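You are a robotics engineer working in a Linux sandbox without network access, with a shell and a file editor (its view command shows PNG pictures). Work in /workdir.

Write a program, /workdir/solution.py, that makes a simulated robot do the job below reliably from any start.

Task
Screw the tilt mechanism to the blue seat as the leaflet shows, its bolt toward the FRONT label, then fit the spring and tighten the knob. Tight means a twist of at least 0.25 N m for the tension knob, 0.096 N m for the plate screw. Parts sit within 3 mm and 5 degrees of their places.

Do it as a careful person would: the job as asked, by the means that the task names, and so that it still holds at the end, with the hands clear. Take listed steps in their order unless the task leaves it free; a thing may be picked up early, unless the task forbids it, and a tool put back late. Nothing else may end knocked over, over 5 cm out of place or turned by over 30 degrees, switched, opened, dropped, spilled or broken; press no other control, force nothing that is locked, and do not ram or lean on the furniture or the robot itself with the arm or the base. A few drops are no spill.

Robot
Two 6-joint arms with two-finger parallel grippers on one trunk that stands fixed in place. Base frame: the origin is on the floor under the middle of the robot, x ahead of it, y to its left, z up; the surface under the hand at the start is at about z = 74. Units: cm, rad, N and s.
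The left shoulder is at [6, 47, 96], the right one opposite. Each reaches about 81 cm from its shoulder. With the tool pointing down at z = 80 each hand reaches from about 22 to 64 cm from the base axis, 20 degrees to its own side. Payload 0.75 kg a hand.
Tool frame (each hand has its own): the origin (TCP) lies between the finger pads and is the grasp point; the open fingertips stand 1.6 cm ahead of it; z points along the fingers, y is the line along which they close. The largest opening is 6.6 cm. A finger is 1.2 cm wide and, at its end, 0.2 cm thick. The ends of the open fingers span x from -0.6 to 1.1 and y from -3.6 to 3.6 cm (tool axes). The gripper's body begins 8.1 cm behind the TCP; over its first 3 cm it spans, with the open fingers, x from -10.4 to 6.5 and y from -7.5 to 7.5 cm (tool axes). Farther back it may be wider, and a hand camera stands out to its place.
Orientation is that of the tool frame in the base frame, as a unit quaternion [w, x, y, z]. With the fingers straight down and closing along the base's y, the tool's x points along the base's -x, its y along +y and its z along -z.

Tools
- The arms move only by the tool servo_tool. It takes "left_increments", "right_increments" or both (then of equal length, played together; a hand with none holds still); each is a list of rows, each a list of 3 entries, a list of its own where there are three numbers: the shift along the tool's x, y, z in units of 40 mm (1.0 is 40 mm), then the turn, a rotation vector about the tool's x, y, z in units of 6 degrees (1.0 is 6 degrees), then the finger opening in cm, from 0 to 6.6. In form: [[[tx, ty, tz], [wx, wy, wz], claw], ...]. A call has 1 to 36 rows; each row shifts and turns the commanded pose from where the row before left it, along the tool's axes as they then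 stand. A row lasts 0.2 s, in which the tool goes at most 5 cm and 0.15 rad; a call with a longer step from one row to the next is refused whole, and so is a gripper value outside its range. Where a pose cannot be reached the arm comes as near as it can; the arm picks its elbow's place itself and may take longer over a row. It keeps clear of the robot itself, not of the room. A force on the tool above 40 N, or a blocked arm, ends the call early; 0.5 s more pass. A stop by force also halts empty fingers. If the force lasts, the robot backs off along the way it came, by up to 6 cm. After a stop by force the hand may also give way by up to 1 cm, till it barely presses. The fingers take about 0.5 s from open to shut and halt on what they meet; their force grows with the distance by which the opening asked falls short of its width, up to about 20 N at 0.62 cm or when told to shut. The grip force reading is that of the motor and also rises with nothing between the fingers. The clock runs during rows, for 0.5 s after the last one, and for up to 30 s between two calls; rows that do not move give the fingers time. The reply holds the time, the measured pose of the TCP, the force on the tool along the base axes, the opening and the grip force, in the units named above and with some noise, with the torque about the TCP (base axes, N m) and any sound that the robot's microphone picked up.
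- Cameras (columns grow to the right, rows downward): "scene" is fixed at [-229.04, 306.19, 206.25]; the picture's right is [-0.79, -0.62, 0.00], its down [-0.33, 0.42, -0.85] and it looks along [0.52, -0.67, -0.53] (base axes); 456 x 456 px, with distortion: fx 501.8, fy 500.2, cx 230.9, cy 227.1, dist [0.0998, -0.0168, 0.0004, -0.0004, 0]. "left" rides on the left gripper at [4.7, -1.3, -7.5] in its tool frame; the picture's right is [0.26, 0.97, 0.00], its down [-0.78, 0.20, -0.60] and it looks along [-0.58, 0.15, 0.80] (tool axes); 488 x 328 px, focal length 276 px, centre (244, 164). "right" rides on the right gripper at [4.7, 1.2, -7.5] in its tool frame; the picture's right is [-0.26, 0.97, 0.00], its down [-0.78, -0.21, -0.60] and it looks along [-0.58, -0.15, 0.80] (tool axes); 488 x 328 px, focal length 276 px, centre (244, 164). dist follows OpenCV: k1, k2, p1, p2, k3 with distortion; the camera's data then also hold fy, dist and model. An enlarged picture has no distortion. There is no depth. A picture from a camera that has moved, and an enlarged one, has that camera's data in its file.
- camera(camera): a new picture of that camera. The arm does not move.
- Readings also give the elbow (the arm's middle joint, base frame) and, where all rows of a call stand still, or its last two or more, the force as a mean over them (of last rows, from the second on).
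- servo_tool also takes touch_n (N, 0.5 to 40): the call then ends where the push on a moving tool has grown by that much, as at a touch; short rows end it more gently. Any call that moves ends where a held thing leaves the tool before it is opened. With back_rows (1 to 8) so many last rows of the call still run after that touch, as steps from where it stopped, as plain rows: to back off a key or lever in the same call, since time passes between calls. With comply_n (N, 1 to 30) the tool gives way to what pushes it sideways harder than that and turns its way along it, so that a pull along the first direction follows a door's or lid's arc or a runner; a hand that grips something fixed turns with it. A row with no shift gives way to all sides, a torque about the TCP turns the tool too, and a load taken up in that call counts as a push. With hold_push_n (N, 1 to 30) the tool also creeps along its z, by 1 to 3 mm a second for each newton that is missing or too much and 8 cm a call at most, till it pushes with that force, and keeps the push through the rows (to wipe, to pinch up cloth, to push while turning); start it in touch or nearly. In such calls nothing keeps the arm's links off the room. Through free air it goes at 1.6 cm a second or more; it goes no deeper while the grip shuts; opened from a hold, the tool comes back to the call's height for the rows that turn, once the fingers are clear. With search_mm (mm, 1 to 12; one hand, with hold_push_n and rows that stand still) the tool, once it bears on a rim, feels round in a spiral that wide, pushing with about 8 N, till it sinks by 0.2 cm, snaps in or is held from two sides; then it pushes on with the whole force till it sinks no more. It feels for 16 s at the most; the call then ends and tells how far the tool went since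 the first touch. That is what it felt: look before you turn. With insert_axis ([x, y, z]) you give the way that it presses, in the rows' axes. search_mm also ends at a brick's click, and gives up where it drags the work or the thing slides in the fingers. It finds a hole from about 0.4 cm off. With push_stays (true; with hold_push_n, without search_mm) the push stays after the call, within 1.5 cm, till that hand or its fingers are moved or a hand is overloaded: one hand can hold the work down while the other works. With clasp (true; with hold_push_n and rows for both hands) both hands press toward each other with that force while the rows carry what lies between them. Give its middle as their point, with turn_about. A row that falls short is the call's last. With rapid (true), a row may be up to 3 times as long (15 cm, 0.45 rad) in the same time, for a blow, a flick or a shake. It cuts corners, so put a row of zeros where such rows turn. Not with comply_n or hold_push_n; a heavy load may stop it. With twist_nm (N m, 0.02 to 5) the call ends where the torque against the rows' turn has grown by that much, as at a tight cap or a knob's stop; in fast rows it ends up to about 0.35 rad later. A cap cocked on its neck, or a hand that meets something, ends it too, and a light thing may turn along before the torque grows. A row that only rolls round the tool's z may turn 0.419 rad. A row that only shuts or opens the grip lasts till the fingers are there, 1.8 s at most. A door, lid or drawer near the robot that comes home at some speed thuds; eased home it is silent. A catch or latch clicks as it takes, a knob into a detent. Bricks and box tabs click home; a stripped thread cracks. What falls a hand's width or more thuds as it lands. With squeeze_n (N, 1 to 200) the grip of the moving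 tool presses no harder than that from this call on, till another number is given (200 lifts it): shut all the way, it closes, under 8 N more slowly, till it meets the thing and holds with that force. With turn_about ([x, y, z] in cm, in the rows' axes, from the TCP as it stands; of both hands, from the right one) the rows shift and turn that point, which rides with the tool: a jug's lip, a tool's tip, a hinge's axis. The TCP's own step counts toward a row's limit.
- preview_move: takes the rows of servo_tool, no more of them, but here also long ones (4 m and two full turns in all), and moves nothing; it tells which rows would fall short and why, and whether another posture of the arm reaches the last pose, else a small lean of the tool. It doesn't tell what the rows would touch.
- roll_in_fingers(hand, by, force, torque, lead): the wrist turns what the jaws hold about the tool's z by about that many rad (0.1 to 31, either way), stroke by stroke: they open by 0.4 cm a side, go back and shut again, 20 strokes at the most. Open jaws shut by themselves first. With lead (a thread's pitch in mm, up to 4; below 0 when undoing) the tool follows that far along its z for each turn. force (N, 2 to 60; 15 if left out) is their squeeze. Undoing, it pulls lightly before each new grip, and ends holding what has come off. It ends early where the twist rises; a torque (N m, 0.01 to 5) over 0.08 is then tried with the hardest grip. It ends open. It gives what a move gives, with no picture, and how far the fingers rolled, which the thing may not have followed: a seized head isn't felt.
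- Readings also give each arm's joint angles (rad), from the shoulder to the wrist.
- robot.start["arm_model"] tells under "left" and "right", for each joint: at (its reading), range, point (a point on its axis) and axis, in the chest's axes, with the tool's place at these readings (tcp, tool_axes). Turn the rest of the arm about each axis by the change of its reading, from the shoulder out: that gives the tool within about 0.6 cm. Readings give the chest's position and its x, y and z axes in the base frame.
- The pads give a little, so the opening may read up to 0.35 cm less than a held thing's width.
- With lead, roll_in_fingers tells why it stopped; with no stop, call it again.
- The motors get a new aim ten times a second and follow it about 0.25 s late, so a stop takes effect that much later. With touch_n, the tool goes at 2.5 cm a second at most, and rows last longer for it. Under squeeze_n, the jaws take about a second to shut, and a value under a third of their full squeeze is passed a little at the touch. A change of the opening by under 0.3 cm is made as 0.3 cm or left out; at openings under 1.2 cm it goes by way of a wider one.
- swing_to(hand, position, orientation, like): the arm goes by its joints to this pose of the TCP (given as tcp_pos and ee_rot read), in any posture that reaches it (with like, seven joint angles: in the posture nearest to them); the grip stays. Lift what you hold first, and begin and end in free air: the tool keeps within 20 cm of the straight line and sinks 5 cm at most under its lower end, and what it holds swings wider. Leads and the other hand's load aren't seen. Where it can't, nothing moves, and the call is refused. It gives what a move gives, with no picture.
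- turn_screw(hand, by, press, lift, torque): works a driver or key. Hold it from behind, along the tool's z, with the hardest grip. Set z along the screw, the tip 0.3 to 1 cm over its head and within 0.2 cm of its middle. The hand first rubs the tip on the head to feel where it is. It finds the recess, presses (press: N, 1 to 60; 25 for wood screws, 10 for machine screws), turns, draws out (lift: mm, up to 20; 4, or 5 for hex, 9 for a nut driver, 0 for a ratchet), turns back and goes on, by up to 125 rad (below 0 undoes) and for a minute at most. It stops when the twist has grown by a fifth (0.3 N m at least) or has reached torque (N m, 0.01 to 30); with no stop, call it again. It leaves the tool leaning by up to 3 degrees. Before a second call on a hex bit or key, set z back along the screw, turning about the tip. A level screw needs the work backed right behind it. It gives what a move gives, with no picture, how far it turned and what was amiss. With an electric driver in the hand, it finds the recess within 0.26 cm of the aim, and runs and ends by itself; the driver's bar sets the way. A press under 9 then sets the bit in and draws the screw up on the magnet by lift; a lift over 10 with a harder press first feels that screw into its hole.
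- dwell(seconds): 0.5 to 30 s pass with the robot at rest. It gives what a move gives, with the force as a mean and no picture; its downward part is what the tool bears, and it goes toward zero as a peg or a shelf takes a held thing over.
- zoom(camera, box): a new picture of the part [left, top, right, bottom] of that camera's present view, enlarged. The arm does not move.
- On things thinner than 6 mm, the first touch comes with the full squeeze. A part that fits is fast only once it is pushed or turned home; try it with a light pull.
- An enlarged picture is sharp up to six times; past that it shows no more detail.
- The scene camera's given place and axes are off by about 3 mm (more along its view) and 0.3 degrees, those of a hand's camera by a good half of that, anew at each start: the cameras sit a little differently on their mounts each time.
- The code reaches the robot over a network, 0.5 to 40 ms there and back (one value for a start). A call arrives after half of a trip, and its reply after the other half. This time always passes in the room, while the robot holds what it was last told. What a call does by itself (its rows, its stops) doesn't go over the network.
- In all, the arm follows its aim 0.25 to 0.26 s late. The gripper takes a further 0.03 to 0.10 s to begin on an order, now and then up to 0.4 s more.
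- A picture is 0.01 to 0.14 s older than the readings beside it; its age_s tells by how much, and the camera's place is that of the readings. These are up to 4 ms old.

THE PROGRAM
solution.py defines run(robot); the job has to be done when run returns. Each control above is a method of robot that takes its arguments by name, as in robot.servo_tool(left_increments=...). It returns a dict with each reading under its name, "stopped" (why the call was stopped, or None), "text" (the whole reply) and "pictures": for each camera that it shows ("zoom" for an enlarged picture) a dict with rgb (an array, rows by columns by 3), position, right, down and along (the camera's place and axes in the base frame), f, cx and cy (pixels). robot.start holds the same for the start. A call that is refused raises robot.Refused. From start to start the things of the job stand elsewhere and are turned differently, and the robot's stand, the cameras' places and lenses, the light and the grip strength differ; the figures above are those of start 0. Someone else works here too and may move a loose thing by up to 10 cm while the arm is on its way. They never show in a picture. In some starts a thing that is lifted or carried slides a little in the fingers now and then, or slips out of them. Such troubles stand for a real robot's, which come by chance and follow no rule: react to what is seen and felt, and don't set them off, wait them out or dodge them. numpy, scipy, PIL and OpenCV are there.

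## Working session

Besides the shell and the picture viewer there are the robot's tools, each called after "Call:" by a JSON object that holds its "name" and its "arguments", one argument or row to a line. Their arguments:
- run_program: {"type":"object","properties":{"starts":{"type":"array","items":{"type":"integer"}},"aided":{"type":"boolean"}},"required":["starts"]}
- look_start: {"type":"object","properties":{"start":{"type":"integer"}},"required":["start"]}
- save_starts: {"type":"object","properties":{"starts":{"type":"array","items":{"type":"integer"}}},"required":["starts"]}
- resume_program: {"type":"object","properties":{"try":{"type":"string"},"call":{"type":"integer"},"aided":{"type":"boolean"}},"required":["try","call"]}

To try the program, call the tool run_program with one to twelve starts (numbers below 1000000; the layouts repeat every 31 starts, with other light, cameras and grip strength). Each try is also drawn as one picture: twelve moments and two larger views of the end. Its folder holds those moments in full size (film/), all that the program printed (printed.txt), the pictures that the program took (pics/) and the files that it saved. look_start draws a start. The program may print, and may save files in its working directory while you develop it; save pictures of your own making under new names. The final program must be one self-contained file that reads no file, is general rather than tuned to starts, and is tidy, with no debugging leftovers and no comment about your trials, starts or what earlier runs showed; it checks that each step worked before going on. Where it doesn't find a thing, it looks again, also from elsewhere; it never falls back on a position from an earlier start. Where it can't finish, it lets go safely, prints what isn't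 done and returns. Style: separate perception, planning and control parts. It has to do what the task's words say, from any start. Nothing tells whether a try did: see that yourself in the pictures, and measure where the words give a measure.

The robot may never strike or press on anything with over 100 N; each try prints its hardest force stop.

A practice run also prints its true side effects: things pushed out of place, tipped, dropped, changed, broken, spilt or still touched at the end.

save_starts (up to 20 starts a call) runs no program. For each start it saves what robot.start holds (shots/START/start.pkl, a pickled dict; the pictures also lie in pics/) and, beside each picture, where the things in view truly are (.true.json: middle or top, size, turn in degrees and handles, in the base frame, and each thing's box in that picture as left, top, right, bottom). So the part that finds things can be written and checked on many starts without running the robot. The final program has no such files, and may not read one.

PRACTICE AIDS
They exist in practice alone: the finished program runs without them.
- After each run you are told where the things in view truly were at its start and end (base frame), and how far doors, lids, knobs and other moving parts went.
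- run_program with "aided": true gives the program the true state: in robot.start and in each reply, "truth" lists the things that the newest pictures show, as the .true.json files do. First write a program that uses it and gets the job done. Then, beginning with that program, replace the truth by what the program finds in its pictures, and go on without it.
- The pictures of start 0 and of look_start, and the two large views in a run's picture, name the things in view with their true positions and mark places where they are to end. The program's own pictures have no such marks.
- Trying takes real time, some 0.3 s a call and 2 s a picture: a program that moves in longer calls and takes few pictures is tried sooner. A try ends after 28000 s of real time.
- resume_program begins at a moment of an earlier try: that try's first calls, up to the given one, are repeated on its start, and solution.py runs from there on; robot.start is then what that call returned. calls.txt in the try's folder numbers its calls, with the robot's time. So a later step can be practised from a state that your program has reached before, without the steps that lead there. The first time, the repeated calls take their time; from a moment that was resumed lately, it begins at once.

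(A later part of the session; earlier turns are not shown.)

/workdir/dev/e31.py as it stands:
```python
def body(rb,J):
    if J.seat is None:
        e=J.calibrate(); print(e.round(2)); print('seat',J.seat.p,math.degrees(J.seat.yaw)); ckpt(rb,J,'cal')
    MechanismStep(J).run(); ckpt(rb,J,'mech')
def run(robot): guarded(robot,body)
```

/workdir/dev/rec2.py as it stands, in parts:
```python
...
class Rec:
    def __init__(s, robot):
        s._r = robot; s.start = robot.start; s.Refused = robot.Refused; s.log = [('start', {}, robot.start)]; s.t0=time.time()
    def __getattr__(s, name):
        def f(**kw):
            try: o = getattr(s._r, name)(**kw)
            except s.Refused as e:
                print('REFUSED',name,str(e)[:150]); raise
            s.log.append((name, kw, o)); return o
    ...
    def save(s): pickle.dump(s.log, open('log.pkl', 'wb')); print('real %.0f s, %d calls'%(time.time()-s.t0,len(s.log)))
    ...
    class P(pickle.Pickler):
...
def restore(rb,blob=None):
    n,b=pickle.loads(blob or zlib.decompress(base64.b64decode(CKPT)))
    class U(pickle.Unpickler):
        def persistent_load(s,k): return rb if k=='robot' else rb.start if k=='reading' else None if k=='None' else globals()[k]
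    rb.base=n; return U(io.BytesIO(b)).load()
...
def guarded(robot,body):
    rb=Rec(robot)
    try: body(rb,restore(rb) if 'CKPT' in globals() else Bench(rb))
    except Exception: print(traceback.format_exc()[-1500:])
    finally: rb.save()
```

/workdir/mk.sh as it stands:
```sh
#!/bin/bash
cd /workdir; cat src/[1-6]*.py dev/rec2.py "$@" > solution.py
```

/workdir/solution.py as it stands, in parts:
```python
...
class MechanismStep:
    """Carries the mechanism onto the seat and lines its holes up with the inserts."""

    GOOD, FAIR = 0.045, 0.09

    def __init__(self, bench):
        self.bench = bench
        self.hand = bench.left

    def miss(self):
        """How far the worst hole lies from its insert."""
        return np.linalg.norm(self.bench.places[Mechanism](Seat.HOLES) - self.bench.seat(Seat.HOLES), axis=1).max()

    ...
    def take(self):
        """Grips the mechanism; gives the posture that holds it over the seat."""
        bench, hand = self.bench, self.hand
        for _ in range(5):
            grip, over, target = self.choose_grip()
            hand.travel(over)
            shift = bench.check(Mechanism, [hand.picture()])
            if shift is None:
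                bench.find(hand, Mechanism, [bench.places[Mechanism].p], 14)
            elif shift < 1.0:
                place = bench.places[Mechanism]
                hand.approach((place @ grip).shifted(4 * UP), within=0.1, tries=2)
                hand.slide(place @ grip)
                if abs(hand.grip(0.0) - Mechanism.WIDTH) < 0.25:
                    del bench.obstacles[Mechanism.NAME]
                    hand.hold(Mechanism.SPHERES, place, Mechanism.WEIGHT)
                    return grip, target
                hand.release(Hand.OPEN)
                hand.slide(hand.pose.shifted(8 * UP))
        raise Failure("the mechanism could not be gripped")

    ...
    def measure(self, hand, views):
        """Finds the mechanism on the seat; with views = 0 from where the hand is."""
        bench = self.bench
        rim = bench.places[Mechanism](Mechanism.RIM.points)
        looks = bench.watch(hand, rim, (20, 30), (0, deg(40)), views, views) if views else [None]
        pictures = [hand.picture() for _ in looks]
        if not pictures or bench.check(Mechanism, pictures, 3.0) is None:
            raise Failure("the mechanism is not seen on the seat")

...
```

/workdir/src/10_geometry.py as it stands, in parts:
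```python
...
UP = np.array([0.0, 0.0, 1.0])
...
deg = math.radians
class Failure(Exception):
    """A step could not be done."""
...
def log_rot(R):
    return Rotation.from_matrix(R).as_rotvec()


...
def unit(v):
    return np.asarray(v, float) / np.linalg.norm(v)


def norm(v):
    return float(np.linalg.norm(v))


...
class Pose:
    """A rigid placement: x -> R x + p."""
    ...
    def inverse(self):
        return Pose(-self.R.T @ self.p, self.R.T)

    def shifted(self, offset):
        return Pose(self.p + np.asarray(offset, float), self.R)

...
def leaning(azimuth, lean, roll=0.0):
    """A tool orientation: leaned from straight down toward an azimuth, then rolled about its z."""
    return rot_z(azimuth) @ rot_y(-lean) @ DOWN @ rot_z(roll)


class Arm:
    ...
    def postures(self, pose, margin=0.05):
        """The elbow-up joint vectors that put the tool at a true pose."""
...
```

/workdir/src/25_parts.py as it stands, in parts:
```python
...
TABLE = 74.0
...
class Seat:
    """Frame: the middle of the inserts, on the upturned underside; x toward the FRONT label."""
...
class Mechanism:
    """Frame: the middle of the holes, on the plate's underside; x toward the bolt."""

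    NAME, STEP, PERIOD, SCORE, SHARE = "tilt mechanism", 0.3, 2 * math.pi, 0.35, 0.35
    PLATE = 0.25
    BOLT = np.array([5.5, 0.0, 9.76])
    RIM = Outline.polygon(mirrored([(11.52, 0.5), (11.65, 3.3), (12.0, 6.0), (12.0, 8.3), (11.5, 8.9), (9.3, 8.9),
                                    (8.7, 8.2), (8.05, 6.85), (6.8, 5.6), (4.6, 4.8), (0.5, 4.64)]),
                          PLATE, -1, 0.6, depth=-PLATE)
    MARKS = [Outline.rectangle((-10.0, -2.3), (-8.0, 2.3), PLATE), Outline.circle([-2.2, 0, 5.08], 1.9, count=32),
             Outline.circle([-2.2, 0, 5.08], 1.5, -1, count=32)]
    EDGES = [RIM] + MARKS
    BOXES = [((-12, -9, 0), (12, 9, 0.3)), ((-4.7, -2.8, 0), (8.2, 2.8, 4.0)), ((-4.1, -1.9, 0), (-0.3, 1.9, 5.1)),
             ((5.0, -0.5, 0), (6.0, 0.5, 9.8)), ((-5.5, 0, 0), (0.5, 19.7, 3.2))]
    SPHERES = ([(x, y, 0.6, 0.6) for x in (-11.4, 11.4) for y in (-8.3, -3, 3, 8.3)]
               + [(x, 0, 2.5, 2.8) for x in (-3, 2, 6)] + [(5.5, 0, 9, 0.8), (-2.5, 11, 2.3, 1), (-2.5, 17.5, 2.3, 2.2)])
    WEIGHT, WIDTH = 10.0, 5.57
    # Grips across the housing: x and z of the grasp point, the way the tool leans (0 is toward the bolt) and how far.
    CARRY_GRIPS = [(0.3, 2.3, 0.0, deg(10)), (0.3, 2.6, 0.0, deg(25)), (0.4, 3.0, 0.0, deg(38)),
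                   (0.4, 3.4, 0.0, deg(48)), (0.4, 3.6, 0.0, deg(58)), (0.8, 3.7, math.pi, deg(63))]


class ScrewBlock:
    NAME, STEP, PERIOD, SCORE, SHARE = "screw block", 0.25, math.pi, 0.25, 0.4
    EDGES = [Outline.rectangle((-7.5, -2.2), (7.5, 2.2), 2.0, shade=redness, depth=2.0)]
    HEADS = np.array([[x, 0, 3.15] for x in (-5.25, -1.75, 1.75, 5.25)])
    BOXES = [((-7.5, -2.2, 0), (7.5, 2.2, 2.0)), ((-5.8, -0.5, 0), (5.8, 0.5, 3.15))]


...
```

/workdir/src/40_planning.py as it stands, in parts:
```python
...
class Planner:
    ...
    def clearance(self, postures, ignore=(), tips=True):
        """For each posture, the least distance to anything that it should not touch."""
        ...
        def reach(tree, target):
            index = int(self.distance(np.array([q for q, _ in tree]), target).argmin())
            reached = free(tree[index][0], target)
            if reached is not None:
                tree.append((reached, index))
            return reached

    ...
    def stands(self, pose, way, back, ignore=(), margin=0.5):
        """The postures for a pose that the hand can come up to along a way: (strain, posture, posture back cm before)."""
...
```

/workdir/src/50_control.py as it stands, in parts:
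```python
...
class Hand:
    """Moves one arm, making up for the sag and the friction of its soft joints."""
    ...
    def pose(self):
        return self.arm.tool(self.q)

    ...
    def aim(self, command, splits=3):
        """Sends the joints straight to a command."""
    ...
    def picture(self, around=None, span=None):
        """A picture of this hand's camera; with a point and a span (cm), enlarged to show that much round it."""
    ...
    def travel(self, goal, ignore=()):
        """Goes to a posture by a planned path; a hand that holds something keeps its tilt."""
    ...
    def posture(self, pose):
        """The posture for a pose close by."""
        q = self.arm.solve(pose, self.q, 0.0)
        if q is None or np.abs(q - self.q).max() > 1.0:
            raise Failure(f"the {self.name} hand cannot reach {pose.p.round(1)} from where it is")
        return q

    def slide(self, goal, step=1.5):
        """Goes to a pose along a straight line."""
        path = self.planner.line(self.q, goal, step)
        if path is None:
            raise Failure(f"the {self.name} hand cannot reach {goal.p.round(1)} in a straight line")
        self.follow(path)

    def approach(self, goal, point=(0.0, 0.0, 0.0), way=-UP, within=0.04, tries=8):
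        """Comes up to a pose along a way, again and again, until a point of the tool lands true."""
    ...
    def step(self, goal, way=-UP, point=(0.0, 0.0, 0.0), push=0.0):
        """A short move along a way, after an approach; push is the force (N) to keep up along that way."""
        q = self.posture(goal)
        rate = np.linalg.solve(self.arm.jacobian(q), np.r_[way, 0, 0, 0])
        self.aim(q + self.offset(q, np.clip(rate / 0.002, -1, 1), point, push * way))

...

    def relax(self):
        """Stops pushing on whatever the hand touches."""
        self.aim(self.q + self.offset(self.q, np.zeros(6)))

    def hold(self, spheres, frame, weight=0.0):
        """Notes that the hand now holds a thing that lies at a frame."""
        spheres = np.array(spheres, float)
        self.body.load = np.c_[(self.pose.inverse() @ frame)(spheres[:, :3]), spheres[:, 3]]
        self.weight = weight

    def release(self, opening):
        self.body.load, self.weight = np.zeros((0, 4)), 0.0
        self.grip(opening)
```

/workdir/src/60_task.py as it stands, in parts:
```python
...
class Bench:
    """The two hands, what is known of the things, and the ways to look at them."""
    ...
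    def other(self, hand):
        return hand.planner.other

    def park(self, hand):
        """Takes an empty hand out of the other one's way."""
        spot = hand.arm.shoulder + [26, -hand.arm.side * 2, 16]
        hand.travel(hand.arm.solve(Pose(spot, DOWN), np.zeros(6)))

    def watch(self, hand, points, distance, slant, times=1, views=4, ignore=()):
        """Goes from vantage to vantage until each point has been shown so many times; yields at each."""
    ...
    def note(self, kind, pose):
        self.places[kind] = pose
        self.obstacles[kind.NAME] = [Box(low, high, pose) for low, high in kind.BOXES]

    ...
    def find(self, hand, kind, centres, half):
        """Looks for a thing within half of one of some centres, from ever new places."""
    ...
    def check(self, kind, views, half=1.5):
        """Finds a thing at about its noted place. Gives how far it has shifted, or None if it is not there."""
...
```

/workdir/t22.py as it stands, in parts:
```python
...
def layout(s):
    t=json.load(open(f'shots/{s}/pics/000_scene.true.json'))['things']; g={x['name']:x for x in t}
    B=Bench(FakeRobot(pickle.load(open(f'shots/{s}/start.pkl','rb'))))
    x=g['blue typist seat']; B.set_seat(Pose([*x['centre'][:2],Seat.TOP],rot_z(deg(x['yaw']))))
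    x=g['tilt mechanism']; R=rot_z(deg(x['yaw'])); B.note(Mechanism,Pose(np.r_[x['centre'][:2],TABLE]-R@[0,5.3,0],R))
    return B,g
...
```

```bash
cd /workdir; rm -f .gitignore; cat > t23.py <<'E'
exec(open('t22.py').read().split("if __name__")[0])
for s in (1,2,25):
    B,g=layout(s); del B.obstacles['unseen on the left']; P=B.left.planner
    for x,z,d,lean in Mechanism.CARRY_GRIPS[3:]:
      for roll in (0,math.pi):
        grip=Pose([x,0,z],leaning(d,lean,roll))
        print(s,round(math.degrees(lean)),roll>0)
        for nm,F in (('take',B.places[Mechanism]),('put',B.seat)):
            for q in B.left.arm.postures(F@grip,0.0):
                print('    ',nm,q.round(2),P.clearance([q],(Mechanism.NAME,'other arm'),False).round(1))
E
python t23.py
```

```text
1 48 False
     take [-0.23  0.69  1.83  1.08  1.   -2.39] [3.2]
     take [-0.23  0.69  1.83 -2.06 -1.    0.75] [3.2]
1 48 True
     take [-0.23  0.69  1.83  1.08  1.    0.75] [0.9]
     take [-0.23  0.69  1.83 -2.06 -1.   -2.39] [0.9]
1 58 False
     take [-0.28  0.77  1.81  1.19  1.14 -2.51] [1.9]
     take [-0.28  0.77  1.81 -1.95 -1.14  0.63] [1.9]
1 58 True
     take [-0.28  0.77  1.81  1.19  1.14  0.63] [-1.4]
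     take [-0.28  0.77  1.81 -1.95 -1.14 -2.51] [-1.4]
1 63 False
     take [ 0.46  1.05  1.21 -0.79  1.71  2.48] [1.2]
     take [ 0.46  1.05  1.21  2.36 -1.71 -0.66] [1.2]
1 63 True
     take [ 0.46  1.05  1.21 -0.79  1.71 -0.66] [-2.6]
     take [ 0.46  1.05  1.21  2.36 -1.71  2.48] [-2.6]
2 48 False
     take [ 0.08  0.54  2.22  2.7   0.48 -2.93] [3.2]
     take [ 0.08  0.54  2.22 -0.44 -0.48  0.22] [3.2]
2 48 True
     take [0.08 0.54 2.22 2.7  0.48 0.22] [0.9]
     take [ 0.08  0.54  2.22 -0.44 -0.48 -2.93] [0.9]
2 58 False
     take [ 0.06  0.61  2.27  2.79  0.76 -3.04] [1.9]
     take [ 0.06  0.61  2.27 -0.35 -0.76  0.1 ] [1.9]
2 58 True
     take [0.06 0.61 2.27 2.79 0.76 0.1 ] [-1.4]
     take [ 0.06  0.61  2.27 -0.35 -0.76 -3.04] [-1.4]
2 63 False
     put [ 0.48  0.88  1.33  1.45  0.89 -2.04] [1.2]
     put [ 0.48  0.88  1.33 -1.69 -0.89  1.1 ] [1.2]
2 63 True
     put [0.48 0.88 1.33 1.45 0.89 1.1 ] [-2.6]
     put [ 0.48  0.88  1.33 -1.69 -0.89 -2.04] [-2.6]
25 48 False
     take [-0.06  0.78  1.63  1.04  1.04 -2.25] [3.2]
     take [-0.06  0.78  1.63 -2.1  -1.04  0.89] [3.2]
25 48 True
     take [-0.06  0.78  1.63  1.04  1.04  0.89] [0.9]
     take [-0.06  0.78  1.63 -2.1  -1.04 -2.25] [0.9]
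25 58 False
     take [-0.11  0.85  1.61  1.18  1.16 -2.38] [1.9]
     take [-0.11  0.85  1.61 -1.96 -1.16  0.76] [1.9]
     put [ 0.53  1.21  0.59  1.05  1.   -1.49] [1.9]
     put [ 0.53  1.21  0.59 -2.09 -1.    1.65] [1.9]
25 58 True
     take [-0.11  0.85  1.61  1.18  1.16  0.76] [-1.4]
     take [-0.11  0.85  1.61 -1.96 -1.16 -2.38] [-1.4]
     put [0.53 1.21 0.59 1.05 1.   1.65] [-1.4]
     put [ 0.53  1.21  0.59 -2.09 -1.   -1.49] [-1.4]
25 63 False
     take [ 0.56  1.22  0.84 -0.83  1.83  2.32] [1.2]
25 63 True
     take [ 0.56  1.22  0.84 -0.83  1.83 -0.82] [-2.6]
```

```bash
cd /workdir; python - <<'E'
s=open('src/25_parts.py').read()
a=s.index("    # Grips across the housing"); b=s.index("class ScrewBlock")
s=s[:a]+'''    CARRY_GRIPS = [Pose([0.3, 0, z], leaning(0, deg(lean))) for z, lean in ((2.3, 0), (2.3, 12), (2.6, 25), (3.0, 38))]
    # Grips of the round socket with the very fingertips, to slide the mechanism from any side.
    SOCKET_GRIPS = [Pose([-2.2, 0, 4.3 + 0.5 * math.sin(deg(lean))], leaning(deg(azimuth), deg(lean))) @ Pose([0, 0, -1.5])
                    for azimuth in range(0, 360, 15) for lean in (10, 25, 38, 48)]


'''+s[b:]
open('src/25_parts.py','w').write(s)
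s=open('src/50_control.py').read()
s=s.replace('''    def relax(self):''','''    def drag(self, goal, point, within=0.02, tries=25):
        """Leads a held thing that rests on its base to a pose, adding up what the joints still lack."""
        if norm(goal.p - self.pose.p) > 0.6:
            self.slide(goal, 0.5)
        q = self.posture(goal)
        for _ in range(tries):
            turn = log_rot(goal.R @ self.pose.R.T)[2]
            print('   drag', (self.pose(point) - goal(point)).round(3), log_rot(goal.R @ self.pose.R.T).round(4), self.link.reading[self.name+'_force'])
            if norm((self.pose(point) - goal(point))[:2]) + 8 * abs(turn) < 2 * within:
                break
            self.aim(self.command + q - self.q)
        self.relax()

    def relax(self):''')
open('src/50_control.py','w').write(s)
E
cat > src/62_mechanism.py <<'E'


class MechanismStep:
    """Carries the mechanism onto the seat and lines its holes up with the inserts."""

    GOOD, FAIR = 0.05, 0.09

    def __init__(self, bench):
        self.bench = bench

    @property
    def place(self):
        return self.bench.places[Mechanism]

    def miss(self):
        """How far the worst hole lies from its insert."""
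        return np.linalg.norm(self.place(Seat.HOLES) - self.bench.seat(Seat.HOLES), axis=1).max()

    def plan_carry(self, hand):
        """A grip, the postures over the mechanism and over the seat, and the place nearest its own that they reach."""
        seat, planner, options = self.bench.seat, hand.planner, []
        ignore = (Mechanism.NAME, "other arm")
        for grip, short in itertools.product(Mechanism.CARRY_GRIPS, (0, 2, 4, 6, 8, 10)):
            place = seat.shifted(short * unit((hand.arm.shoulder - seat.p) * [1, 1, 0]))
            for take, put in itertools.product(planner.stands(self.place @ grip, -UP, 8.0, ignore),
                                               planner.stands(place @ grip, -UP, 2.5, ignore)):
                if take[1][4] * put[1][4] > 0 and abs(take[1] - put[1]).max() < 3.5:
                    cost = max(take[0], put[0]) + 2 * (1 + grip.R[2, 2]) + 0.1 * short + (short > 0)
                    options.append((cost, grip, take[2], put[2], place))
        if not options:
            raise Failure("no grip carries the mechanism to the seat")
        return min(options, key=lambda option: option[0])[1:]

    def carry(self, hand):
        """Sets the mechanism down on the seat, and keeps hold of it. Tells if that is at its own place."""
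        bench = self.bench
        for _ in range(5):
            grip, over, target, place = self.plan_carry(hand)
            hand.travel(over)
            shift = bench.check(Mechanism, [hand.picture()])
            print('shift', shift)
            if shift is None:
                bench.find(hand, Mechanism, [self.place.p], 14)
            elif shift < 1.0 and self.take(hand, grip, Mechanism.WIDTH):
                break
        else:
            raise Failure("the mechanism could not be gripped")
        del bench.obstacles[Mechanism.NAME]
        hand.hold(Mechanism.SPHERES, self.place, Mechanism.WEIGHT)
        hand.slide(hand.pose.shifted(2.5 * UP))
        hand.travel(target)
        hand.approach((place @ grip).shifted(UP), within=0.05, tries=3)
        hand.step((place @ grip).shifted(0.1 * UP))
        hand.weight = 0.0
        hand.step(place @ grip)
        bench.note(Mechanism, place)
        return norm(place.p - bench.seat.p) < 0.1

    def take(self, hand, grip, width):
        hand.approach((self.place @ grip).shifted(4 * UP), within=0.08, tries=3)
        hand.slide(self.place @ grip)
        gap = hand.grip(0.0)
        print('gap', gap, hand.pose.p - (self.place @ grip).p)
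        if abs(gap - width) < 0.3:
            return True
        self.let_go(hand)
        return False

    def let_go(self, hand):
        hand.release(Hand.OPEN)
        hand.slide(hand.pose.shifted(5 * UP))

    def take_socket(self):
        """Grips the socket with the hand that reaches it best; gives that hand."""
        bench, options = self.bench, []
        for hand, grip in itertools.product((bench.left, bench.right), Mechanism.SOCKET_GRIPS):
            takes, puts = (hand.planner.stands(place @ grip, -UP, 5.0, ("other arm",)) for place in (self.place, bench.seat))
            options += [(max(take[0], put[0]) + 2 * (1 + grip.R[2, 2]), hand, grip, take[2])
                        for take in takes for put in puts if abs(take[1] - put[1]).max() < 0.8]
        for _, hand, grip, over in sorted(options, key=lambda option: option[0])[:3]:
            bench.park(bench.other(hand))
            hand.travel(over)
            if self.take(hand, grip, 3.75):
                return hand
        raise Failure("the mechanism's socket could not be gripped")

    def measure(self, hand, views):
        """Finds the mechanism on the seat; with views = 0 from where the hand is."""
        bench = self.bench
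        looks = bench.watch(hand, self.place(Mechanism.RIM.points), (22, 32), (0, deg(45)), views, views) if views else [0]
        pictures = [hand.picture() for _ in looks]
        if not pictures or bench.check(Mechanism, pictures, 3.0) is None:
            raise Failure("the mechanism is not seen on the seat")
        print("miss %.3f" % self.miss(), (bench.seat.inverse() @ self.place).p, (bench.seat.inverse() @ self.place).yaw)

    def line_up(self, hand):
        """Slides the held mechanism while the other hand watches, then lets go."""
        eye = self.bench.other(hand)
        for attempt in range(5):
            far = self.miss() > 1.0
            if not far:
                self.measure(eye, 0 if attempt and looking else 1)
                if self.miss() < self.GOOD:
                    break
            looking = not far
            hand.drag(self.bench.seat @ self.place.inverse() @ hand.pose, hand.pose.inverse()(self.place.p))
            self.bench.note(Mechanism, self.bench.seat)
        self.let_go(hand)

    def run(self):
        bench, hand = self.bench, self.bench.left
        bench.park(bench.right)
        bench.find(hand, Mechanism, [np.array([bench.seat.p[0], 40.0, TABLE])], 16)
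        del bench.obstacles["unseen on the left"]
        if self.carry(hand):
            self.line_up(hand)
        else:
            self.let_go(hand)
        for _ in range(4):
            bench.park(hand)
            self.measure(bench.other(hand), 2)
            if self.miss() < self.FAIR:
                return
            hand = self.take_socket()
            self.line_up(hand)
        raise Failure("the mechanism's holes could not be lined up")
E
cat > t23.py <<'E'
exec(open('t22.py').read().split("if __name__")[0])
for s in range(31):
    B,g=layout(s); del B.obstacles['unseen on the left']; M=MechanismStep(B)
    grip,over,put,place=M.plan_carry(B.left); lean=math.degrees(math.acos(-grip.R[2,2]))
    print(s,B.seat.p[:2],'lean %.0f'%lean,'short %.0f'%norm(place.p-B.seat.p),over.round(2),put.round(2))
    if norm(place.p-B.seat.p)>0:
        B.note(Mechanism,place); t0=time.time(); options=[]
        for hand, grip in itertools.product((B.left, B.right), Mechanism.SOCKET_GRIPS):
            takes, puts = (hand.planner.stands(place @ grip, -UP, 5.0, ("other arm",)) for place in (M.place, B.seat))
            options += [(max(take[0], put[0]) + 2 * (1 + grip.R[2, 2]), hand, grip, take[2]) for take in takes for put in puts if abs(take[1] - put[1]).max() < 0.8]
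        for c,h,gr,q in sorted(options,key=lambda o:o[0])[:2]: print('      ',len(options),round(c,2),h.name,gr.R[:,2].round(2),q.round(2),'%.1fs'%(time.time()-t0))
E
python t23.py
```

```text
0 [47.   3.5] lean 25 short 0 [-0.12  0.35  1.92  0.47  1.07 -2.19] [ 0.71  0.8   1.09  0.39  0.99 -1.03]
1 [60.9  6.3] lean 25 short 8 [-0.08  0.42  1.81  0.55  0.93 -1.77] [ 0.52  0.89  0.93  0.42  1.15 -1.23]
       11 0.42 left [ 0.53  0.31 -0.79] [ 0.48  0.54  1.46  0.6   0.66 -0.99] 0.2s
       11 0.42 left [ 0.53  0.31 -0.79] [ 0.48  0.54  1.46 -2.54 -0.66  2.15] 0.2s
2 [52.2  5. ] lean 0 short 6 [ 0.17  0.52  1.56  0.    1.06 -0.18] [ 0.73  0.88  0.9  -0.    1.37  2.36]
       28 0.19 left [-0.41 -0.11 -0.91] [ 0.68  0.59  1.29  0.29  0.92 -0.72] 0.4s
       28 0.19 left [-0.11 -0.41 -0.91] [ 0.86  0.6   1.27 -0.32  0.95  0.79] 0.4s
3 [56.9  4.7] lean 25 short 6 [ 0.21  0.46  1.74 -0.28  0.55  0.56] [ 0.58  0.85  1.    0.41  1.08 -1.15]
       14 0.19 left [ 0.37  0.21 -0.91] [ 0.6   0.6   1.27  0.24  0.89 -0.56] 0.3s
       14 0.42 left [ 0.59  0.16 -0.79] [ 0.5   0.57  1.4   0.67  0.8  -1.2 ] 0.3s
4 [45.4  1. ] lean 25 short 0 [ 0.08  0.17  2.22  0.64  0.77 -1.84] [ 0.77  0.82  1.06  0.37  0.98 -0.95]
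5 [46.4  5. ] lean 12 short 0 [ 0.11  0.28  2.    0.27  0.89 -1.74] [ 0.76  0.85  0.96  0.17  1.19 -0.88]
6 [50.8  4.8] lean 25 short 0 [-0.08  0.46  1.74  0.48  1.1  -2.05] [ 0.65  0.89  0.93  0.39  1.08 -1.04]
7 [50.7  5. ] lean 25 short 0 [-0.14  0.35  1.92  0.46  1.08 -2.2 ] [ 0.64  0.91  0.89  0.4   1.13 -1.13]
8 [41.3 -1.5] lean 25 short 0 [ 0.09  0.2   2.17  0.65  0.7  -1.66] [ 0.85  0.79  1.11  0.37  0.95 -0.95]
9 [49.   4.3] lean 25 short 0 [-0.04  0.18  2.21  0.57  0.89 -2.06] [ 0.67  0.87  0.96  0.41  1.09 -1.14]
10 [52.8  0. ] lean 38 short 0 [-0.06  0.61  1.54  0.74  1.15 -1.98] [ 0.64  1.04  0.7   0.6   1.05 -1.14]
11 [42.5  0.9] lean 12 short 0 [ 0.21  0.14  2.21  0.29  0.73 -1.4 ] [ 0.86  0.86  0.95  0.14  1.18 -0.74]
12 [46.4  2.3] lean 25 short 0 [ 0.06  0.22  2.13  0.61  0.82 -1.87] [ 0.73  0.82  1.05  0.39  1.01 -1.04]
13 [52.8  0.7] lean 38 short 0 [-0.09  0.59  1.58  0.67  1.26 -2.16] [ 0.64  0.97  0.83  0.6   0.96 -1.12]
14 [52.8  2. ] lean 38 short 0 [-0.14  0.43  1.86  0.73  1.13 -2.2 ] [ 0.62  0.96  0.86  0.63  0.99 -1.2 ]
15 [48.5  3.4] lean 25 short 0 [-0.04  0.14  2.26  0.64  0.78 -1.88] [ 0.69  0.87  0.96  0.4   1.08 -1.1 ]
16 [42.4  4.2] lean 0 short 0 [ 0.23  0.14  2.19 -0.    0.81 -1.41] [ 0.87  0.88  0.88  0.    1.37 -0.79]
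17 [50.3  4.7] lean 25 short 0 [-0.11  0.25  2.09  0.53  0.96 -2.11] [ 0.67  0.85  0.99  0.37  1.02 -0.97]
18 [49.4  6.2] lean 25 short 0 [-0.14  0.32  1.97  0.51  1.01 -2.09] [ 0.64  0.82  1.06  0.41  1.04 -1.14]
19 [57.7  4.4] lean 25 short 6 [-0.01  0.71  1.27  0.48  1.14 -1.64] [ 0.58  0.86  0.98  0.39  1.05 -1.05]
       12 0.19 left [ 0.37  0.21 -0.91] [ 0.61  0.61  1.25  0.19  0.88 -0.44] 0.2s
       12 0.42 left [ 0.59  0.16 -0.79] [ 0.52  0.57  1.41  0.63  0.74 -1.09] 0.2s
20 [46.1 -0.4] lean 25 short 0 [ 0.08  0.25  2.09  0.63  0.73 -1.65] [ 0.77  0.9   0.91  0.37  1.06 -0.97]
21 [47.7  3.7] lean 25 short 0 [-0.03  0.25  2.1   0.59  0.86 -1.92] [ 0.69  0.84  1.03  0.41  1.05 -1.11]
22 [42.8 -1.5] lean 25 short 0 [ 0.02  0.4   1.84  0.46  1.1  -2.17] [ 0.82  0.85  1.01  0.38  1.02 -1.01]
23 [48.7  3.2] lean 25 short 0 [-0.05  0.48  1.7   0.5   1.08 -1.96] [ 0.7   0.86  0.97  0.38  1.05 -1.03]
24 [47.9  5.2] lean 12 short 0 [ 0.03  0.36  1.86  0.26  0.94 -1.73] [ 0.74  0.89  0.9   0.15  1.21 -0.81]
25 [57.1  0.2] lean 25 short 8 [ 0.07  0.54  1.59  0.52  1.   -1.69] [ 0.63  0.89  0.93  0.39  1.09 -1.08]
       6 0.66 left [ 0.72  0.19 -0.67] [ 0.52  0.56  1.5   1.    0.67 -1.47] 0.3s
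       6 0.66 left [ 0.72  0.19 -0.67] [ 0.52  0.56  1.5  -2.14 -0.67  1.67] 0.3s
26 [47.7  3.4] lean 25 short 0 [-0.06  0.14  2.26  0.65  0.76 -1.85] [ 0.7   0.83  1.05  0.39  1.01 -1.03]
27 [52.5  4.2] lean 38 short 0 [-0.14  0.49  1.77  0.68  1.21 -2.24] [ 0.59  0.89  0.99  0.67  0.96 -1.28]
28 [41.7  5.9] lean 0 short 0 [ 0.28  0.07  2.29 -0.    0.78 -1.35] [ 0.86  0.8   1.03  0.    1.3  -0.68]
29 [57.8  6.2] lean 38 short 0 [-0.15  0.78  1.21  0.66  1.37 -2.  ] [ 0.51  1.09  0.61  0.62  1.15 -1.22]
30 [48.5  4.8] lean 25 short 0 [-0.12  0.27  2.05  0.52  0.98 -2.12] [ 0.67  0.84  1.01  0.42  1.08 -1.17]
```

```bash
cd /workdir; ./mk.sh dev/e31.py
```

```text
(no output)
```

Call:
{"name": "run_program", "arguments": {
  "starts": [1,2,4,8],
  "aided": true
}}

```text
start 1: the program ran to its end; ended at 117 s after 98 calls; force stops 0; side effects: none; picture: runs/048_start1/film.png
truly, at the start (base frame, cm): blue typist seat middle [60.9, 6.3, 76.9], turned -92.0 degrees; tilt mechanism middle [54.2, 43.3, 78.9], turned -78.0 degrees; tension spring middle [52.6, -24.7, 76.0], turned -123.0 degrees; tension knob middle [51.4, -33.5, 76.4], turned -80.0 degrees; plate screw middle [41.3, -18.5, 76.2], turned -80.0 degrees; plate screw middle [41.9, -21.9, 76.2], turned -80.0 degrees; plate screw middle [42.5, -25.4, 76.2], turned -80.0 degrees; plate screw middle [43.1, -28.8, 76.2], turned -80.0 degrees; screw block middle [42.2, -23.7, 75.0], turned -80.0 degrees; cross screwdriver middle [61.9, -27.0, 84.1], turned -79.0 degrees; electric cross screwdriver middle [63.4, -35.3, 89.9], turned -79.0 degrees; way bar (green end pushed in: it drives in; red: o middle [62.9, -35.3, 84.8], slid to 0.5 (shut -0.5, open 0.5); tool block middle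 [62.7, -31.1, 77.5], turned -79.0 degrees; electric cross screwdriver shaft middle [63.4, -35.2, 79.5], turned to 0.0 degrees (shut 0.0, open 360.0)
truly, at the end (base frame, cm): blue typist seat middle [60.9, 6.3, 76.9], turned -92.0 degrees; tilt mechanism middle [54.2, 43.3, 78.9], turned -78.0 degrees; tension spring middle [52.6, -24.7, 76.0], turned -123.0 degrees; tension knob middle [51.4, -33.5, 76.4], turned -80.0 degrees; plate screw middle [41.3, -18.5, 76.2], turned -80.0 degrees; screw block middle [42.2, -23.7, 75.0], turned -80.0 degrees; cross screwdriver middle [61.9, -27.0, 84.1], turned -79.0 degrees; tool block middle [62.7, -31.1, 77.5], turned -79.0 degrees
truly, parts that move: way bar (green end pushed in: it drives in; red: o slides from -5 (shut) to 5 (open) mm: 5 at the start, 5 to 5 on the way, 5 at the end; electric cross screwdriver shaft turns from 0 (shut) to 360 (open) degrees: 0 at the start, 0 to 0 on the way, 0 at the end
[0.35 0.27 0.07 0.1  0.05 0.41 0.35 0.14 0.37 0.31 0.29 0.25 0.13 0.51 0.34 0.2  0.63 0.58 0.73 0.98 0.43 0.47 0.45 0.34]
seat [61.317  6.636 79.8  ] -91.59778748890963
Traceback (most recent call last):
  File "solution.py", line 1445, in guarded
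    try: body(rb,restore(rb) if 'CKPT' in globals() else Bench(rb))
         ~~~~^^^^^^^^^^^^^^^^^^^^^^^^^^^^^^^^^^^^^^^^^^^^^^^^^^^^^^
  File "solution.py", line 1450, in body
    e=J.calibrate(); print(e.round(2)); print('seat',J.seat.p,math.degrees(J.seat.yaw)); ckpt(rb,J,'cal')
                                                                                         ~~~~^^^^^^^^^^^^
  File "solution.py", line 1435, in ckpt
    b=io.BytesIO(); P(b).dump(J); n=len(rb.log)-1+getattr(rb,'base',0)
                                    ~~~~~~~~~~~~~^~~~~~~~~~~~~~~~~~~~~
TypeError: unsupported operand type(s) for +: 'int' and 'function'

real 97 s, 99 calls

start 2: the program ran to its end; ended at 114 s after 101 calls; force stops 0; side effects: none; picture: runs/048_start2/film.png
truly, at the start (base frame, cm): blue typist seat middle [52.2, 5.0, 76.9], turned 93.0 degrees; tilt mechanism middle [53.1, 44.4, 78.9], turned -20.0 degrees; tension spring middle [49.4, -20.3, 76.0], turned -72.0 degrees; tension knob middle [43.7, -30.5, 76.4], turned -48.0 degrees; electric cross screwdriver middle [63.5, -34.6, 89.9], turned -89.0 degrees; screw block middle [33.9, -26.8, 75.0], turned -93.0 degrees; cross screwdriver middle [63.4, -26.3, 84.1], turned -89.0 degrees; way bar (green end pushed in: it drives in; red: o middle [63.0, -34.7, 84.8], slid to 0.5 (shut -0.5, open 0.5); electric cross screwdriver shaft middle [63.6, -34.6, 79.5], turned to 0.0 degrees (shut 0.0, open 360.0); tool block middle [63.5, -30.4, 77.5], turned -89.0 degrees
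truly, at the end (base frame, cm): blue typist seat middle [52.2, 5.0, 76.9], turned 93.0 degrees; tilt mechanism middle [53.1, 44.4, 78.9], turned -20.0 degrees; tension spring middle [49.4, -20.3, 76.0], turned -72.0 degrees; tension knob middle [43.7, -30.5, 76.4], turned -48.0 degrees; cross screwdriver middle [63.4, -26.3, 84.1], turned -89.0 degrees; electric cross screwdriver middle [63.5, -34.6, 89.9], turned -89.0 degrees; screw block middle [33.9, -26.8, 75.0], turned -93.0 degrees; tool block middle [63.5, -30.4, 77.5], turned -89.0 degrees
truly, parts that move: way bar (green end pushed in: it drives in; red: o slides from -5 (shut) to 5 (open) mm: 5 at the start, 5 to 5 on the way, 5 at the end; electric cross screwdriver shaft turns from 0 (shut) to 360 (open) degrees: 0 at the start, 0 to 0 on the way, 0 at the end
REFUSED swing_to it found no way there; nothing moved
REFUSED swing_to it found no way there; nothing moved
[0.18 0.22 0.12 0.23 0.09 0.2  0.29 0.04 0.14 0.07 0.06 0.34 0.21 0.16 0.11 0.45 0.12 0.22 0.12 0.27 0.15 0.17 0.24]
seat [51.897  5.193 79.8  ] 93.39413225248539
Traceback (most recent call last):
  File "solution.py", line 1445, in guarded
    try: body(rb,restore(rb) if 'CKPT' in globals() else Bench(rb))
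         ~~~~^^^^^^^^^^^^^^^^^^^^^^^^^^^^^^^^^^^^^^^^^^^^^^^^^^^^^^
  File "solution.py", line 1450, in body
    e=J.calibrate(); print(e.round(2)); print('seat',J.seat.p,math.degrees(J.seat.yaw)); ckpt(rb,J,'cal')
                                                                                         ~~~~^^^^^^^^^^^^
  File "solution.py", line 1435, in ckpt
    b=io.BytesIO(); P(b).dump(J); n=len(rb.log)-1+getattr(rb,'base',0)
                                    ~~~~~~~~~~~~~^~~~~~~~~~~~~~~~~~~~~
TypeError: unsupported operand type(s) for +: 'int' and 'function'

real 95 s, 100 calls

start 4: the program ran to its end; ended at 123 s after 104 calls; force stops 0; side effects: none; picture: runs/048_start4/film.png
truly, at the start (base frame, cm): blue typist seat middle [45.4, 1.0, 76.9], turned -89.0 degrees; tilt mechanism middle [43.5, 37.0, 78.9], turned -83.0 degrees; tension spring middle [40.5, -26.6, 76.0], turned -73.0 degrees; tension knob middle [39.0, -35.8, 76.4], turned -82.0 degrees; electric cross screwdriver middle [50.1, -34.8, 89.9], turned -127.0 degrees; way bar (green end pushed in: it drives in; red: o middle [49.7, -34.5, 84.8], slid to 0.5 (shut -0.5, open 0.5); cross screwdriver middle [55.2, -28.2, 84.1], turned -127.0 degrees; screw block middle [26.7, -27.7, 75.0], turned -78.0 degrees; tool block middle [52.7, -31.5, 77.5], turned -127.0 degrees
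truly, at the end (base frame, cm): blue typist seat middle [45.4, 1.0, 76.9], turned -89.0 degrees; tilt mechanism middle [43.5, 37.0, 78.9], turned -83.0 degrees; tension spring middle [40.5, -26.6, 76.0], turned -73.0 degrees; tension knob middle [39.0, -35.8, 76.4], turned -82.0 degrees; screw block middle [26.7, -27.7, 75.0], turned -78.0 degrees; cross screwdriver middle [55.2, -28.2, 84.1], turned -127.0 degrees; electric cross screwdriver middle [50.1, -34.8, 89.9], turned -127.0 degrees; tool block middle [52.7, -31.5, 77.5], turned -127.0 degrees
truly, parts that move: way bar (green end pushed in: it drives in; red: o slides from -5 (shut) to 5 (open) mm: 5 at the start, 5 to 5 on the way, 5 at the end; electric cross screwdriver shaft turns from 0 (shut) to 360 (open) degrees: 0 at the start, 0 to 0 on the way, 0 at the end
[0.36 0.29 0.34 0.25 0.14 0.19 0.2  0.08 0.27 0.23 0.2  0.33 0.17 0.12 0.14 0.55 0.13 0.23 0.34 0.15 0.45 0.16 0.12]
seat [45.866  1.062 79.8  ] -89.27231017270492
Traceback (most recent call last):
  File "solution.py", line 1445, in guarded
    try: body(rb,restore(rb) if 'CKPT' in globals() else Bench(rb))
         ~~~~^^^^^^^^^^^^^^^^^^^^^^^^^^^^^^^^^^^^^^^^^^^^^^^^^^^^^^
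  File "solution.py", line 1450, in body
    e=J.calibrate(); print(e.round(2)); print('seat',J.seat.p,math.degrees(J.seat.yaw)); ckpt(rb,J,'cal')
                                                                                         ~~~~^^^^^^^^^^^^
  File "solution.py", line 1435, in ckpt
    b=io.BytesIO(); P(b).dump(J); n=len(rb.log)-1+getattr(rb,'base',0)
                                    ~~~~~~~~~~~~~^~~~~~~~~~~~~~~~~~~~~
TypeError: unsupported operand type(s) for +: 'int' and 'function'

real 102 s, 105 calls

start 8: the program ran to its end; ended at 127 s after 104 calls; force stops 0; side effects: none; picture: runs/048_start8/film.png
truly, at the start (base frame, cm): blue typist seat middle [41.3, -1.5, 76.9], turned -93.0 degrees; tilt mechanism middle [46.1, 38.0, 78.9], turned -72.0 degrees; tension spring middle [37.7, -23.9, 76.0], turned -92.0 degrees; tension knob middle [37.1, -34.1, 76.4], turned 41.0 degrees; electric cross screwdriver middle [46.6, -41.3, 89.9], turned -93.0 degrees; way bar (green end pushed in: it drives in; red: o middle [46.1, -41.2, 84.8], slid to 0.5 (shut -0.5, open 0.5); cross screwdriver middle [47.0, -32.9, 84.1], turned -93.0 degrees; tool block middle [46.9, -37.0, 77.5], turned -93.0 degrees; screw block middle [26.6, -33.6, 75.0], turned -78.0 degrees; leaflet middle [77.0, 3.8, 87.3], turned -94.0 degrees
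truly, at the end (base frame, cm): blue typist seat middle [41.3, -1.5, 76.9], turned -93.0 degrees; tilt mechanism middle [46.1, 38.0, 78.9], turned -72.0 degrees; tension spring middle [37.7, -23.9, 76.0], turned -92.0 degrees; tension knob middle [37.1, -34.1, 76.4], turned 41.0 degrees; cross screwdriver middle [47.0, -32.9, 84.1], turned -93.0 degrees; screw block middle [26.6, -33.6, 75.0], turned -78.0 degrees; leaflet middle [77.0, 3.8, 87.3], turned -94.0 degrees
truly, parts that move: way bar (green end pushed in: it drives in; red: o slides from -5 (shut) to 5 (open) mm: 5 at the start, 5 to 5 on the way, 5 at the end; electric cross screwdriver shaft turns from 0 (shut) to 360 (open) degrees: 0 at the start, 0 to 0 on the way, 0 at the end
[0.15 0.08 0.16 0.15 0.08 0.17 0.13 0.21 0.18 0.04 0.13 0.07 0.07 0.12 0.18 0.2  0.17 0.14 0.17 0.2  0.12 0.18 0.21 0.08]
seat [41.634 -1.408 79.8  ] -93.02829829190524
Traceback (most recent call last):
  File "solution.py", line 1445, in guarded
    try: body(rb,restore(rb) if 'CKPT' in globals() else Bench(rb))
         ~~~~^^^^^^^^^^^^^^^^^^^^^^^^^^^^^^^^^^^^^^^^^^^^^^^^^^^^^^
  File "solution.py", line 1450, in body
    e=J.calibrate(); print(e.round(2)); print('seat',J.seat.p,math.degrees(J.seat.yaw)); ckpt(rb,J,'cal')
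                                                                                         ~~~~^^^^^^^^^^^^
  File "solution.py", line 1435, in ckpt
    b=io.BytesIO(); P(b).dump(J); n=len(rb.log)-1+getattr(rb,'base',0)
                                    ~~~~~~~~~~~~~^~~~~~~~~~~~~~~~~~~~~
TypeError: unsupported operand type(s) for +: 'int' and 'function'

real 103 s, 105 calls
```

```bash
cd /workdir; sed -i "s/s._r = robot; s.start/s.base = 0; s._r = robot; s.start/; s/getattr(rb,'base',0)/rb.base/" dev/rec2.py
python - <<'E'
s=open('dev/rec2.py').read()
s=s.replace('''    rb=Rec(robot)
    try: body(rb,restore(rb) if 'CKPT' in globals() else Bench(rb))
    except Exception: print(traceback.format_exc()[-1500:])
    finally: rb.save()''','''    rb=Rec(robot); import builtins; f=open('o.txt','w')
    globals()['print']=lambda *a: builtins.print('#%d'%(len(rb.log)-1+rb.base),*a,file=f,flush=True)
    try: body(rb,restore(rb) if 'CKPT' in globals() else Bench(rb))
    except Exception as e:
        print(traceback.format_exc()); builtins.print(repr(e)[:300])
    finally: rb.save(); f.close()''')
open('dev/rec2.py','w').write(s)
E
./mk.sh dev/e31.py
```

```text
(no output)
```

Call:
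{"name": "run_program", "arguments": {
  "starts": [1,2,4,8],
  "aided": true
}}

```text
start 1: the program ran to its end; ended at 277 s after 213 calls; force stops 0; side effects: none; picture: runs/049_start1/film.png
truly, at the start (base frame, cm): blue typist seat middle [60.9, 6.3, 76.9], turned -92.0 degrees; tilt mechanism middle [54.2, 43.3, 78.9], turned -78.0 degrees; tension spring middle [52.6, -24.7, 76.0], turned -123.0 degrees; tension knob middle [51.4, -33.5, 76.4], turned -80.0 degrees; plate screw middle [41.3, -18.5, 76.2], turned -80.0 degrees; plate screw middle [41.9, -21.9, 76.2], turned -80.0 degrees; plate screw middle [42.5, -25.4, 76.2], turned -80.0 degrees; plate screw middle [43.1, -28.8, 76.2], turned -80.0 degrees; screw block middle [42.2, -23.7, 75.0], turned -80.0 degrees; cross screwdriver middle [61.9, -27.0, 84.1], turned -79.0 degrees; electric cross screwdriver middle [63.4, -35.3, 89.9], turned -79.0 degrees; way bar (green end pushed in: it drives in; red: o middle [62.9, -35.3, 84.8], slid to 0.5 (shut -0.5, open 0.5); tool block middle [62.7, -31.1, 77.5], turned -79.0 degrees; electric cross screwdriver shaft middle [63.4, -35.2, 79.5], turned to 0.0 degrees (shut 0.0, open 360.0)
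truly, at the end (base frame, cm): blue typist seat middle [60.9, 6.3, 76.9], turned -92.0 degrees; tilt mechanism middle [54.2, 43.3, 78.9], turned -78.0 degrees; tension knob middle [51.4, -33.5, 76.4], turned -80.0 degrees; plate screw middle [41.3, -18.5, 76.2], turned -80.0 degrees; plate screw middle [41.9, -21.9, 76.2], turned -80.0 degrees; plate screw middle [42.5, -25.4, 76.2], turned -80.0 degrees; plate screw middle [43.1, -28.8, 76.2], turned -80.0 degrees; electric cross screwdriver middle [63.4, -35.3, 89.9], turned -79.0 degrees; way bar (green end pushed in: it drives in; red: o middle [62.9, -35.3, 84.8], slid to 0.5 (shut -0.5, open 0.5)
truly, parts that move: way bar (green end pushed in: it drives in; red: o slides from -5 (shut) to 5 (open) mm: 5 at the start, 5 to 5 on the way, 5 at the end; electric cross screwdriver shaft turns from 0 (shut) to 360 (open) degrees: 0 at the start, 0 to 0 on the way, 0 at the end
Failure('the mechanism could not be gripped')

start 2: the program ran to its end; ended at 155 s after 128 calls; force stops 0; side effects: ty plate is still touched; ty plate does not stay where it was left; picture: runs/049_start2/film.png
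truly, at the start (base frame, cm): blue typist seat middle [52.2, 5.0, 76.9], turned 93.0 degrees; tilt mechanism middle [53.1, 44.4, 78.9], turned -20.0 degrees; tension spring middle [49.4, -20.3, 76.0], turned -72.0 degrees; tension knob middle [43.7, -30.5, 76.4], turned -48.0 degrees; electric cross screwdriver middle [63.5, -34.6, 89.9], turned -89.0 degrees; screw block middle [33.9, -26.8, 75.0], turned -93.0 degrees; cross screwdriver middle [63.4, -26.3, 84.1], turned -89.0 degrees; way bar (green end pushed in: it drives in; red: o middle [63.0, -34.7, 84.8], slid to 0.5 (shut -0.5, open 0.5); electric cross screwdriver shaft middle [63.6, -34.6, 79.5], turned to 0.0 degrees (shut 0.0, open 360.0); tool block middle [63.5, -30.4, 77.5], turned -89.0 degrees
truly, at the end (base frame, cm): blue typist seat middle [52.2, 5.0, 76.9], turned 93.0 degrees; tilt mechanism middle [49.9, 40.7, 83.1], turned 16.0 degrees; tension spring middle [49.4, -20.3, 76.0], turned -72.0 degrees; tension knob middle [43.7, -30.5, 76.4], turned -48.0 degrees; electric cross screwdriver middle [63.5, -34.6, 89.9], turned -89.0 degrees; screw block middle [33.9, -26.8, 75.0], turned -93.0 degrees; way bar (green end pushed in: it drives in; red: o middle [63.0, -34.7, 84.8], slid to 0.5 (shut -0.5, open 0.5)
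truly, parts that move: way bar (green end pushed in: it drives in; red: o slides from -5 (shut) to 5 (open) mm: 5 at the start, 5 to 5 on the way, 5 at the end; electric cross screwdriver shaft turns from 0 (shut) to 360 (open) degrees: 0 at the start, 0 to 0 on the way, 0 at the end
Bumped('left hand: stopped in row 11 (left hand): the arm was blocked; the commanded pose is now the measured one')

start 4: the program ran to its end; ended at 282 s after 227 calls; force stops 0; side effects: none; picture: runs/049_start4/film.png
truly, at the start (base frame, cm): blue typist seat middle [45.4, 1.0, 76.9], turned -89.0 degrees; tilt mechanism middle [43.5, 37.0, 78.9], turned -83.0 degrees; tension spring middle [40.5, -26.6, 76.0], turned -73.0 degrees; tension knob middle [39.0, -35.8, 76.4], turned -82.0 degrees; electric cross screwdriver middle [50.1, -34.8, 89.9], turned -127.0 degrees; way bar (green end pushed in: it drives in; red: o middle [49.7, -34.5, 84.8], slid to 0.5 (shut -0.5, open 0.5); cross screwdriver middle [55.2, -28.2, 84.1], turned -127.0 degrees; screw block middle [26.7, -27.7, 75.0], turned -78.0 degrees; tool block middle [52.7, -31.5, 77.5], turned -127.0 degrees
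truly, at the end (base frame, cm): blue typist seat middle [45.4, 1.0, 76.9], turned -89.0 degrees; tilt mechanism middle [43.5, 37.0, 78.9], turned -83.0 degrees; tension spring middle [40.5, -26.6, 76.0], turned -73.0 degrees; tension knob middle [39.0, -35.8, 76.4], turned -82.0 degrees; electric cross screwdriver middle [50.1, -34.8, 89.9], turned -127.0 degrees; cross screwdriver middle [55.2, -28.2, 84.1], turned -127.0 degrees; screw block middle [26.7, -27.7, 75.0], turned -78.0 degrees; tool block middle [52.7, -31.5, 77.5], turned -127.0 degrees
truly, parts that move: way bar (green end pushed in: it drives in; red: o slides from -5 (shut) to 5 (open) mm: 5 at the start, 5 to 5 on the way, 5 at the end; electric cross screwdriver shaft turns from 0 (shut) to 360 (open) degrees: 0 at the start, 0 to 0 on the way, 0 at the end
Failure('the mechanism could not be gripped')

start 8: the program ran to its end; ended at 288 s after 228 calls; force stops 0; side effects: none; picture: runs/049_start8/film.png
truly, at the start (base frame, cm): blue typist seat middle [41.3, -1.5, 76.9], turned -93.0 degrees; tilt mechanism middle [46.1, 38.0, 78.9], turned -72.0 degrees; tension spring middle [37.7, -23.9, 76.0], turned -92.0 degrees; tension knob middle [37.1, -34.1, 76.4], turned 41.0 degrees; electric cross screwdriver middle [46.6, -41.3, 89.9], turned -93.0 degrees; way bar (green end pushed in: it drives in; red: o middle [46.1, -41.2, 84.8], slid to 0.5 (shut -0.5, open 0.5); cross screwdriver middle [47.0, -32.9, 84.1], turned -93.0 degrees; tool block middle [46.9, -37.0, 77.5], turned -93.0 degrees; screw block middle [26.6, -33.6, 75.0], turned -78.0 degrees; leaflet middle [77.0, 3.8, 87.3], turned -94.0 degrees
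truly, at the end (base frame, cm): blue typist seat middle [41.3, -1.5, 76.9], turned -93.0 degrees; tilt mechanism middle [46.1, 38.0, 78.9], turned -72.0 degrees; tension spring middle [37.7, -23.9, 76.0], turned -92.0 degrees; tension knob middle [37.1, -34.1, 76.4], turned 41.0 degrees; electric cross screwdriver middle [46.6, -41.3, 89.9], turned -93.0 degrees; way bar (green end pushed in: it drives in; red: o middle [46.1, -41.2, 84.8], slid to 0.5 (shut -0.5, open 0.5); cross screwdriver middle [47.0, -32.9, 84.1], turned -93.0 degrees; tool block middle [46.9, -37.0, 77.5], turned -93.0 degrees; screw block middle [26.6, -33.6, 75.0], turned -78.0 degrees
truly, parts that move: way bar (green end pushed in: it drives in; red: o slides from -5 (shut) to 5 (open) mm: 5 at the start, 5 to 5 on the way, 5 at the end; electric cross screwdriver shaft turns from 0 (shut) to 360 (open) degrees: 0 at the start, 0 to 0 on the way, 0 at the end
Failure('the mechanism could not be gripped')
```

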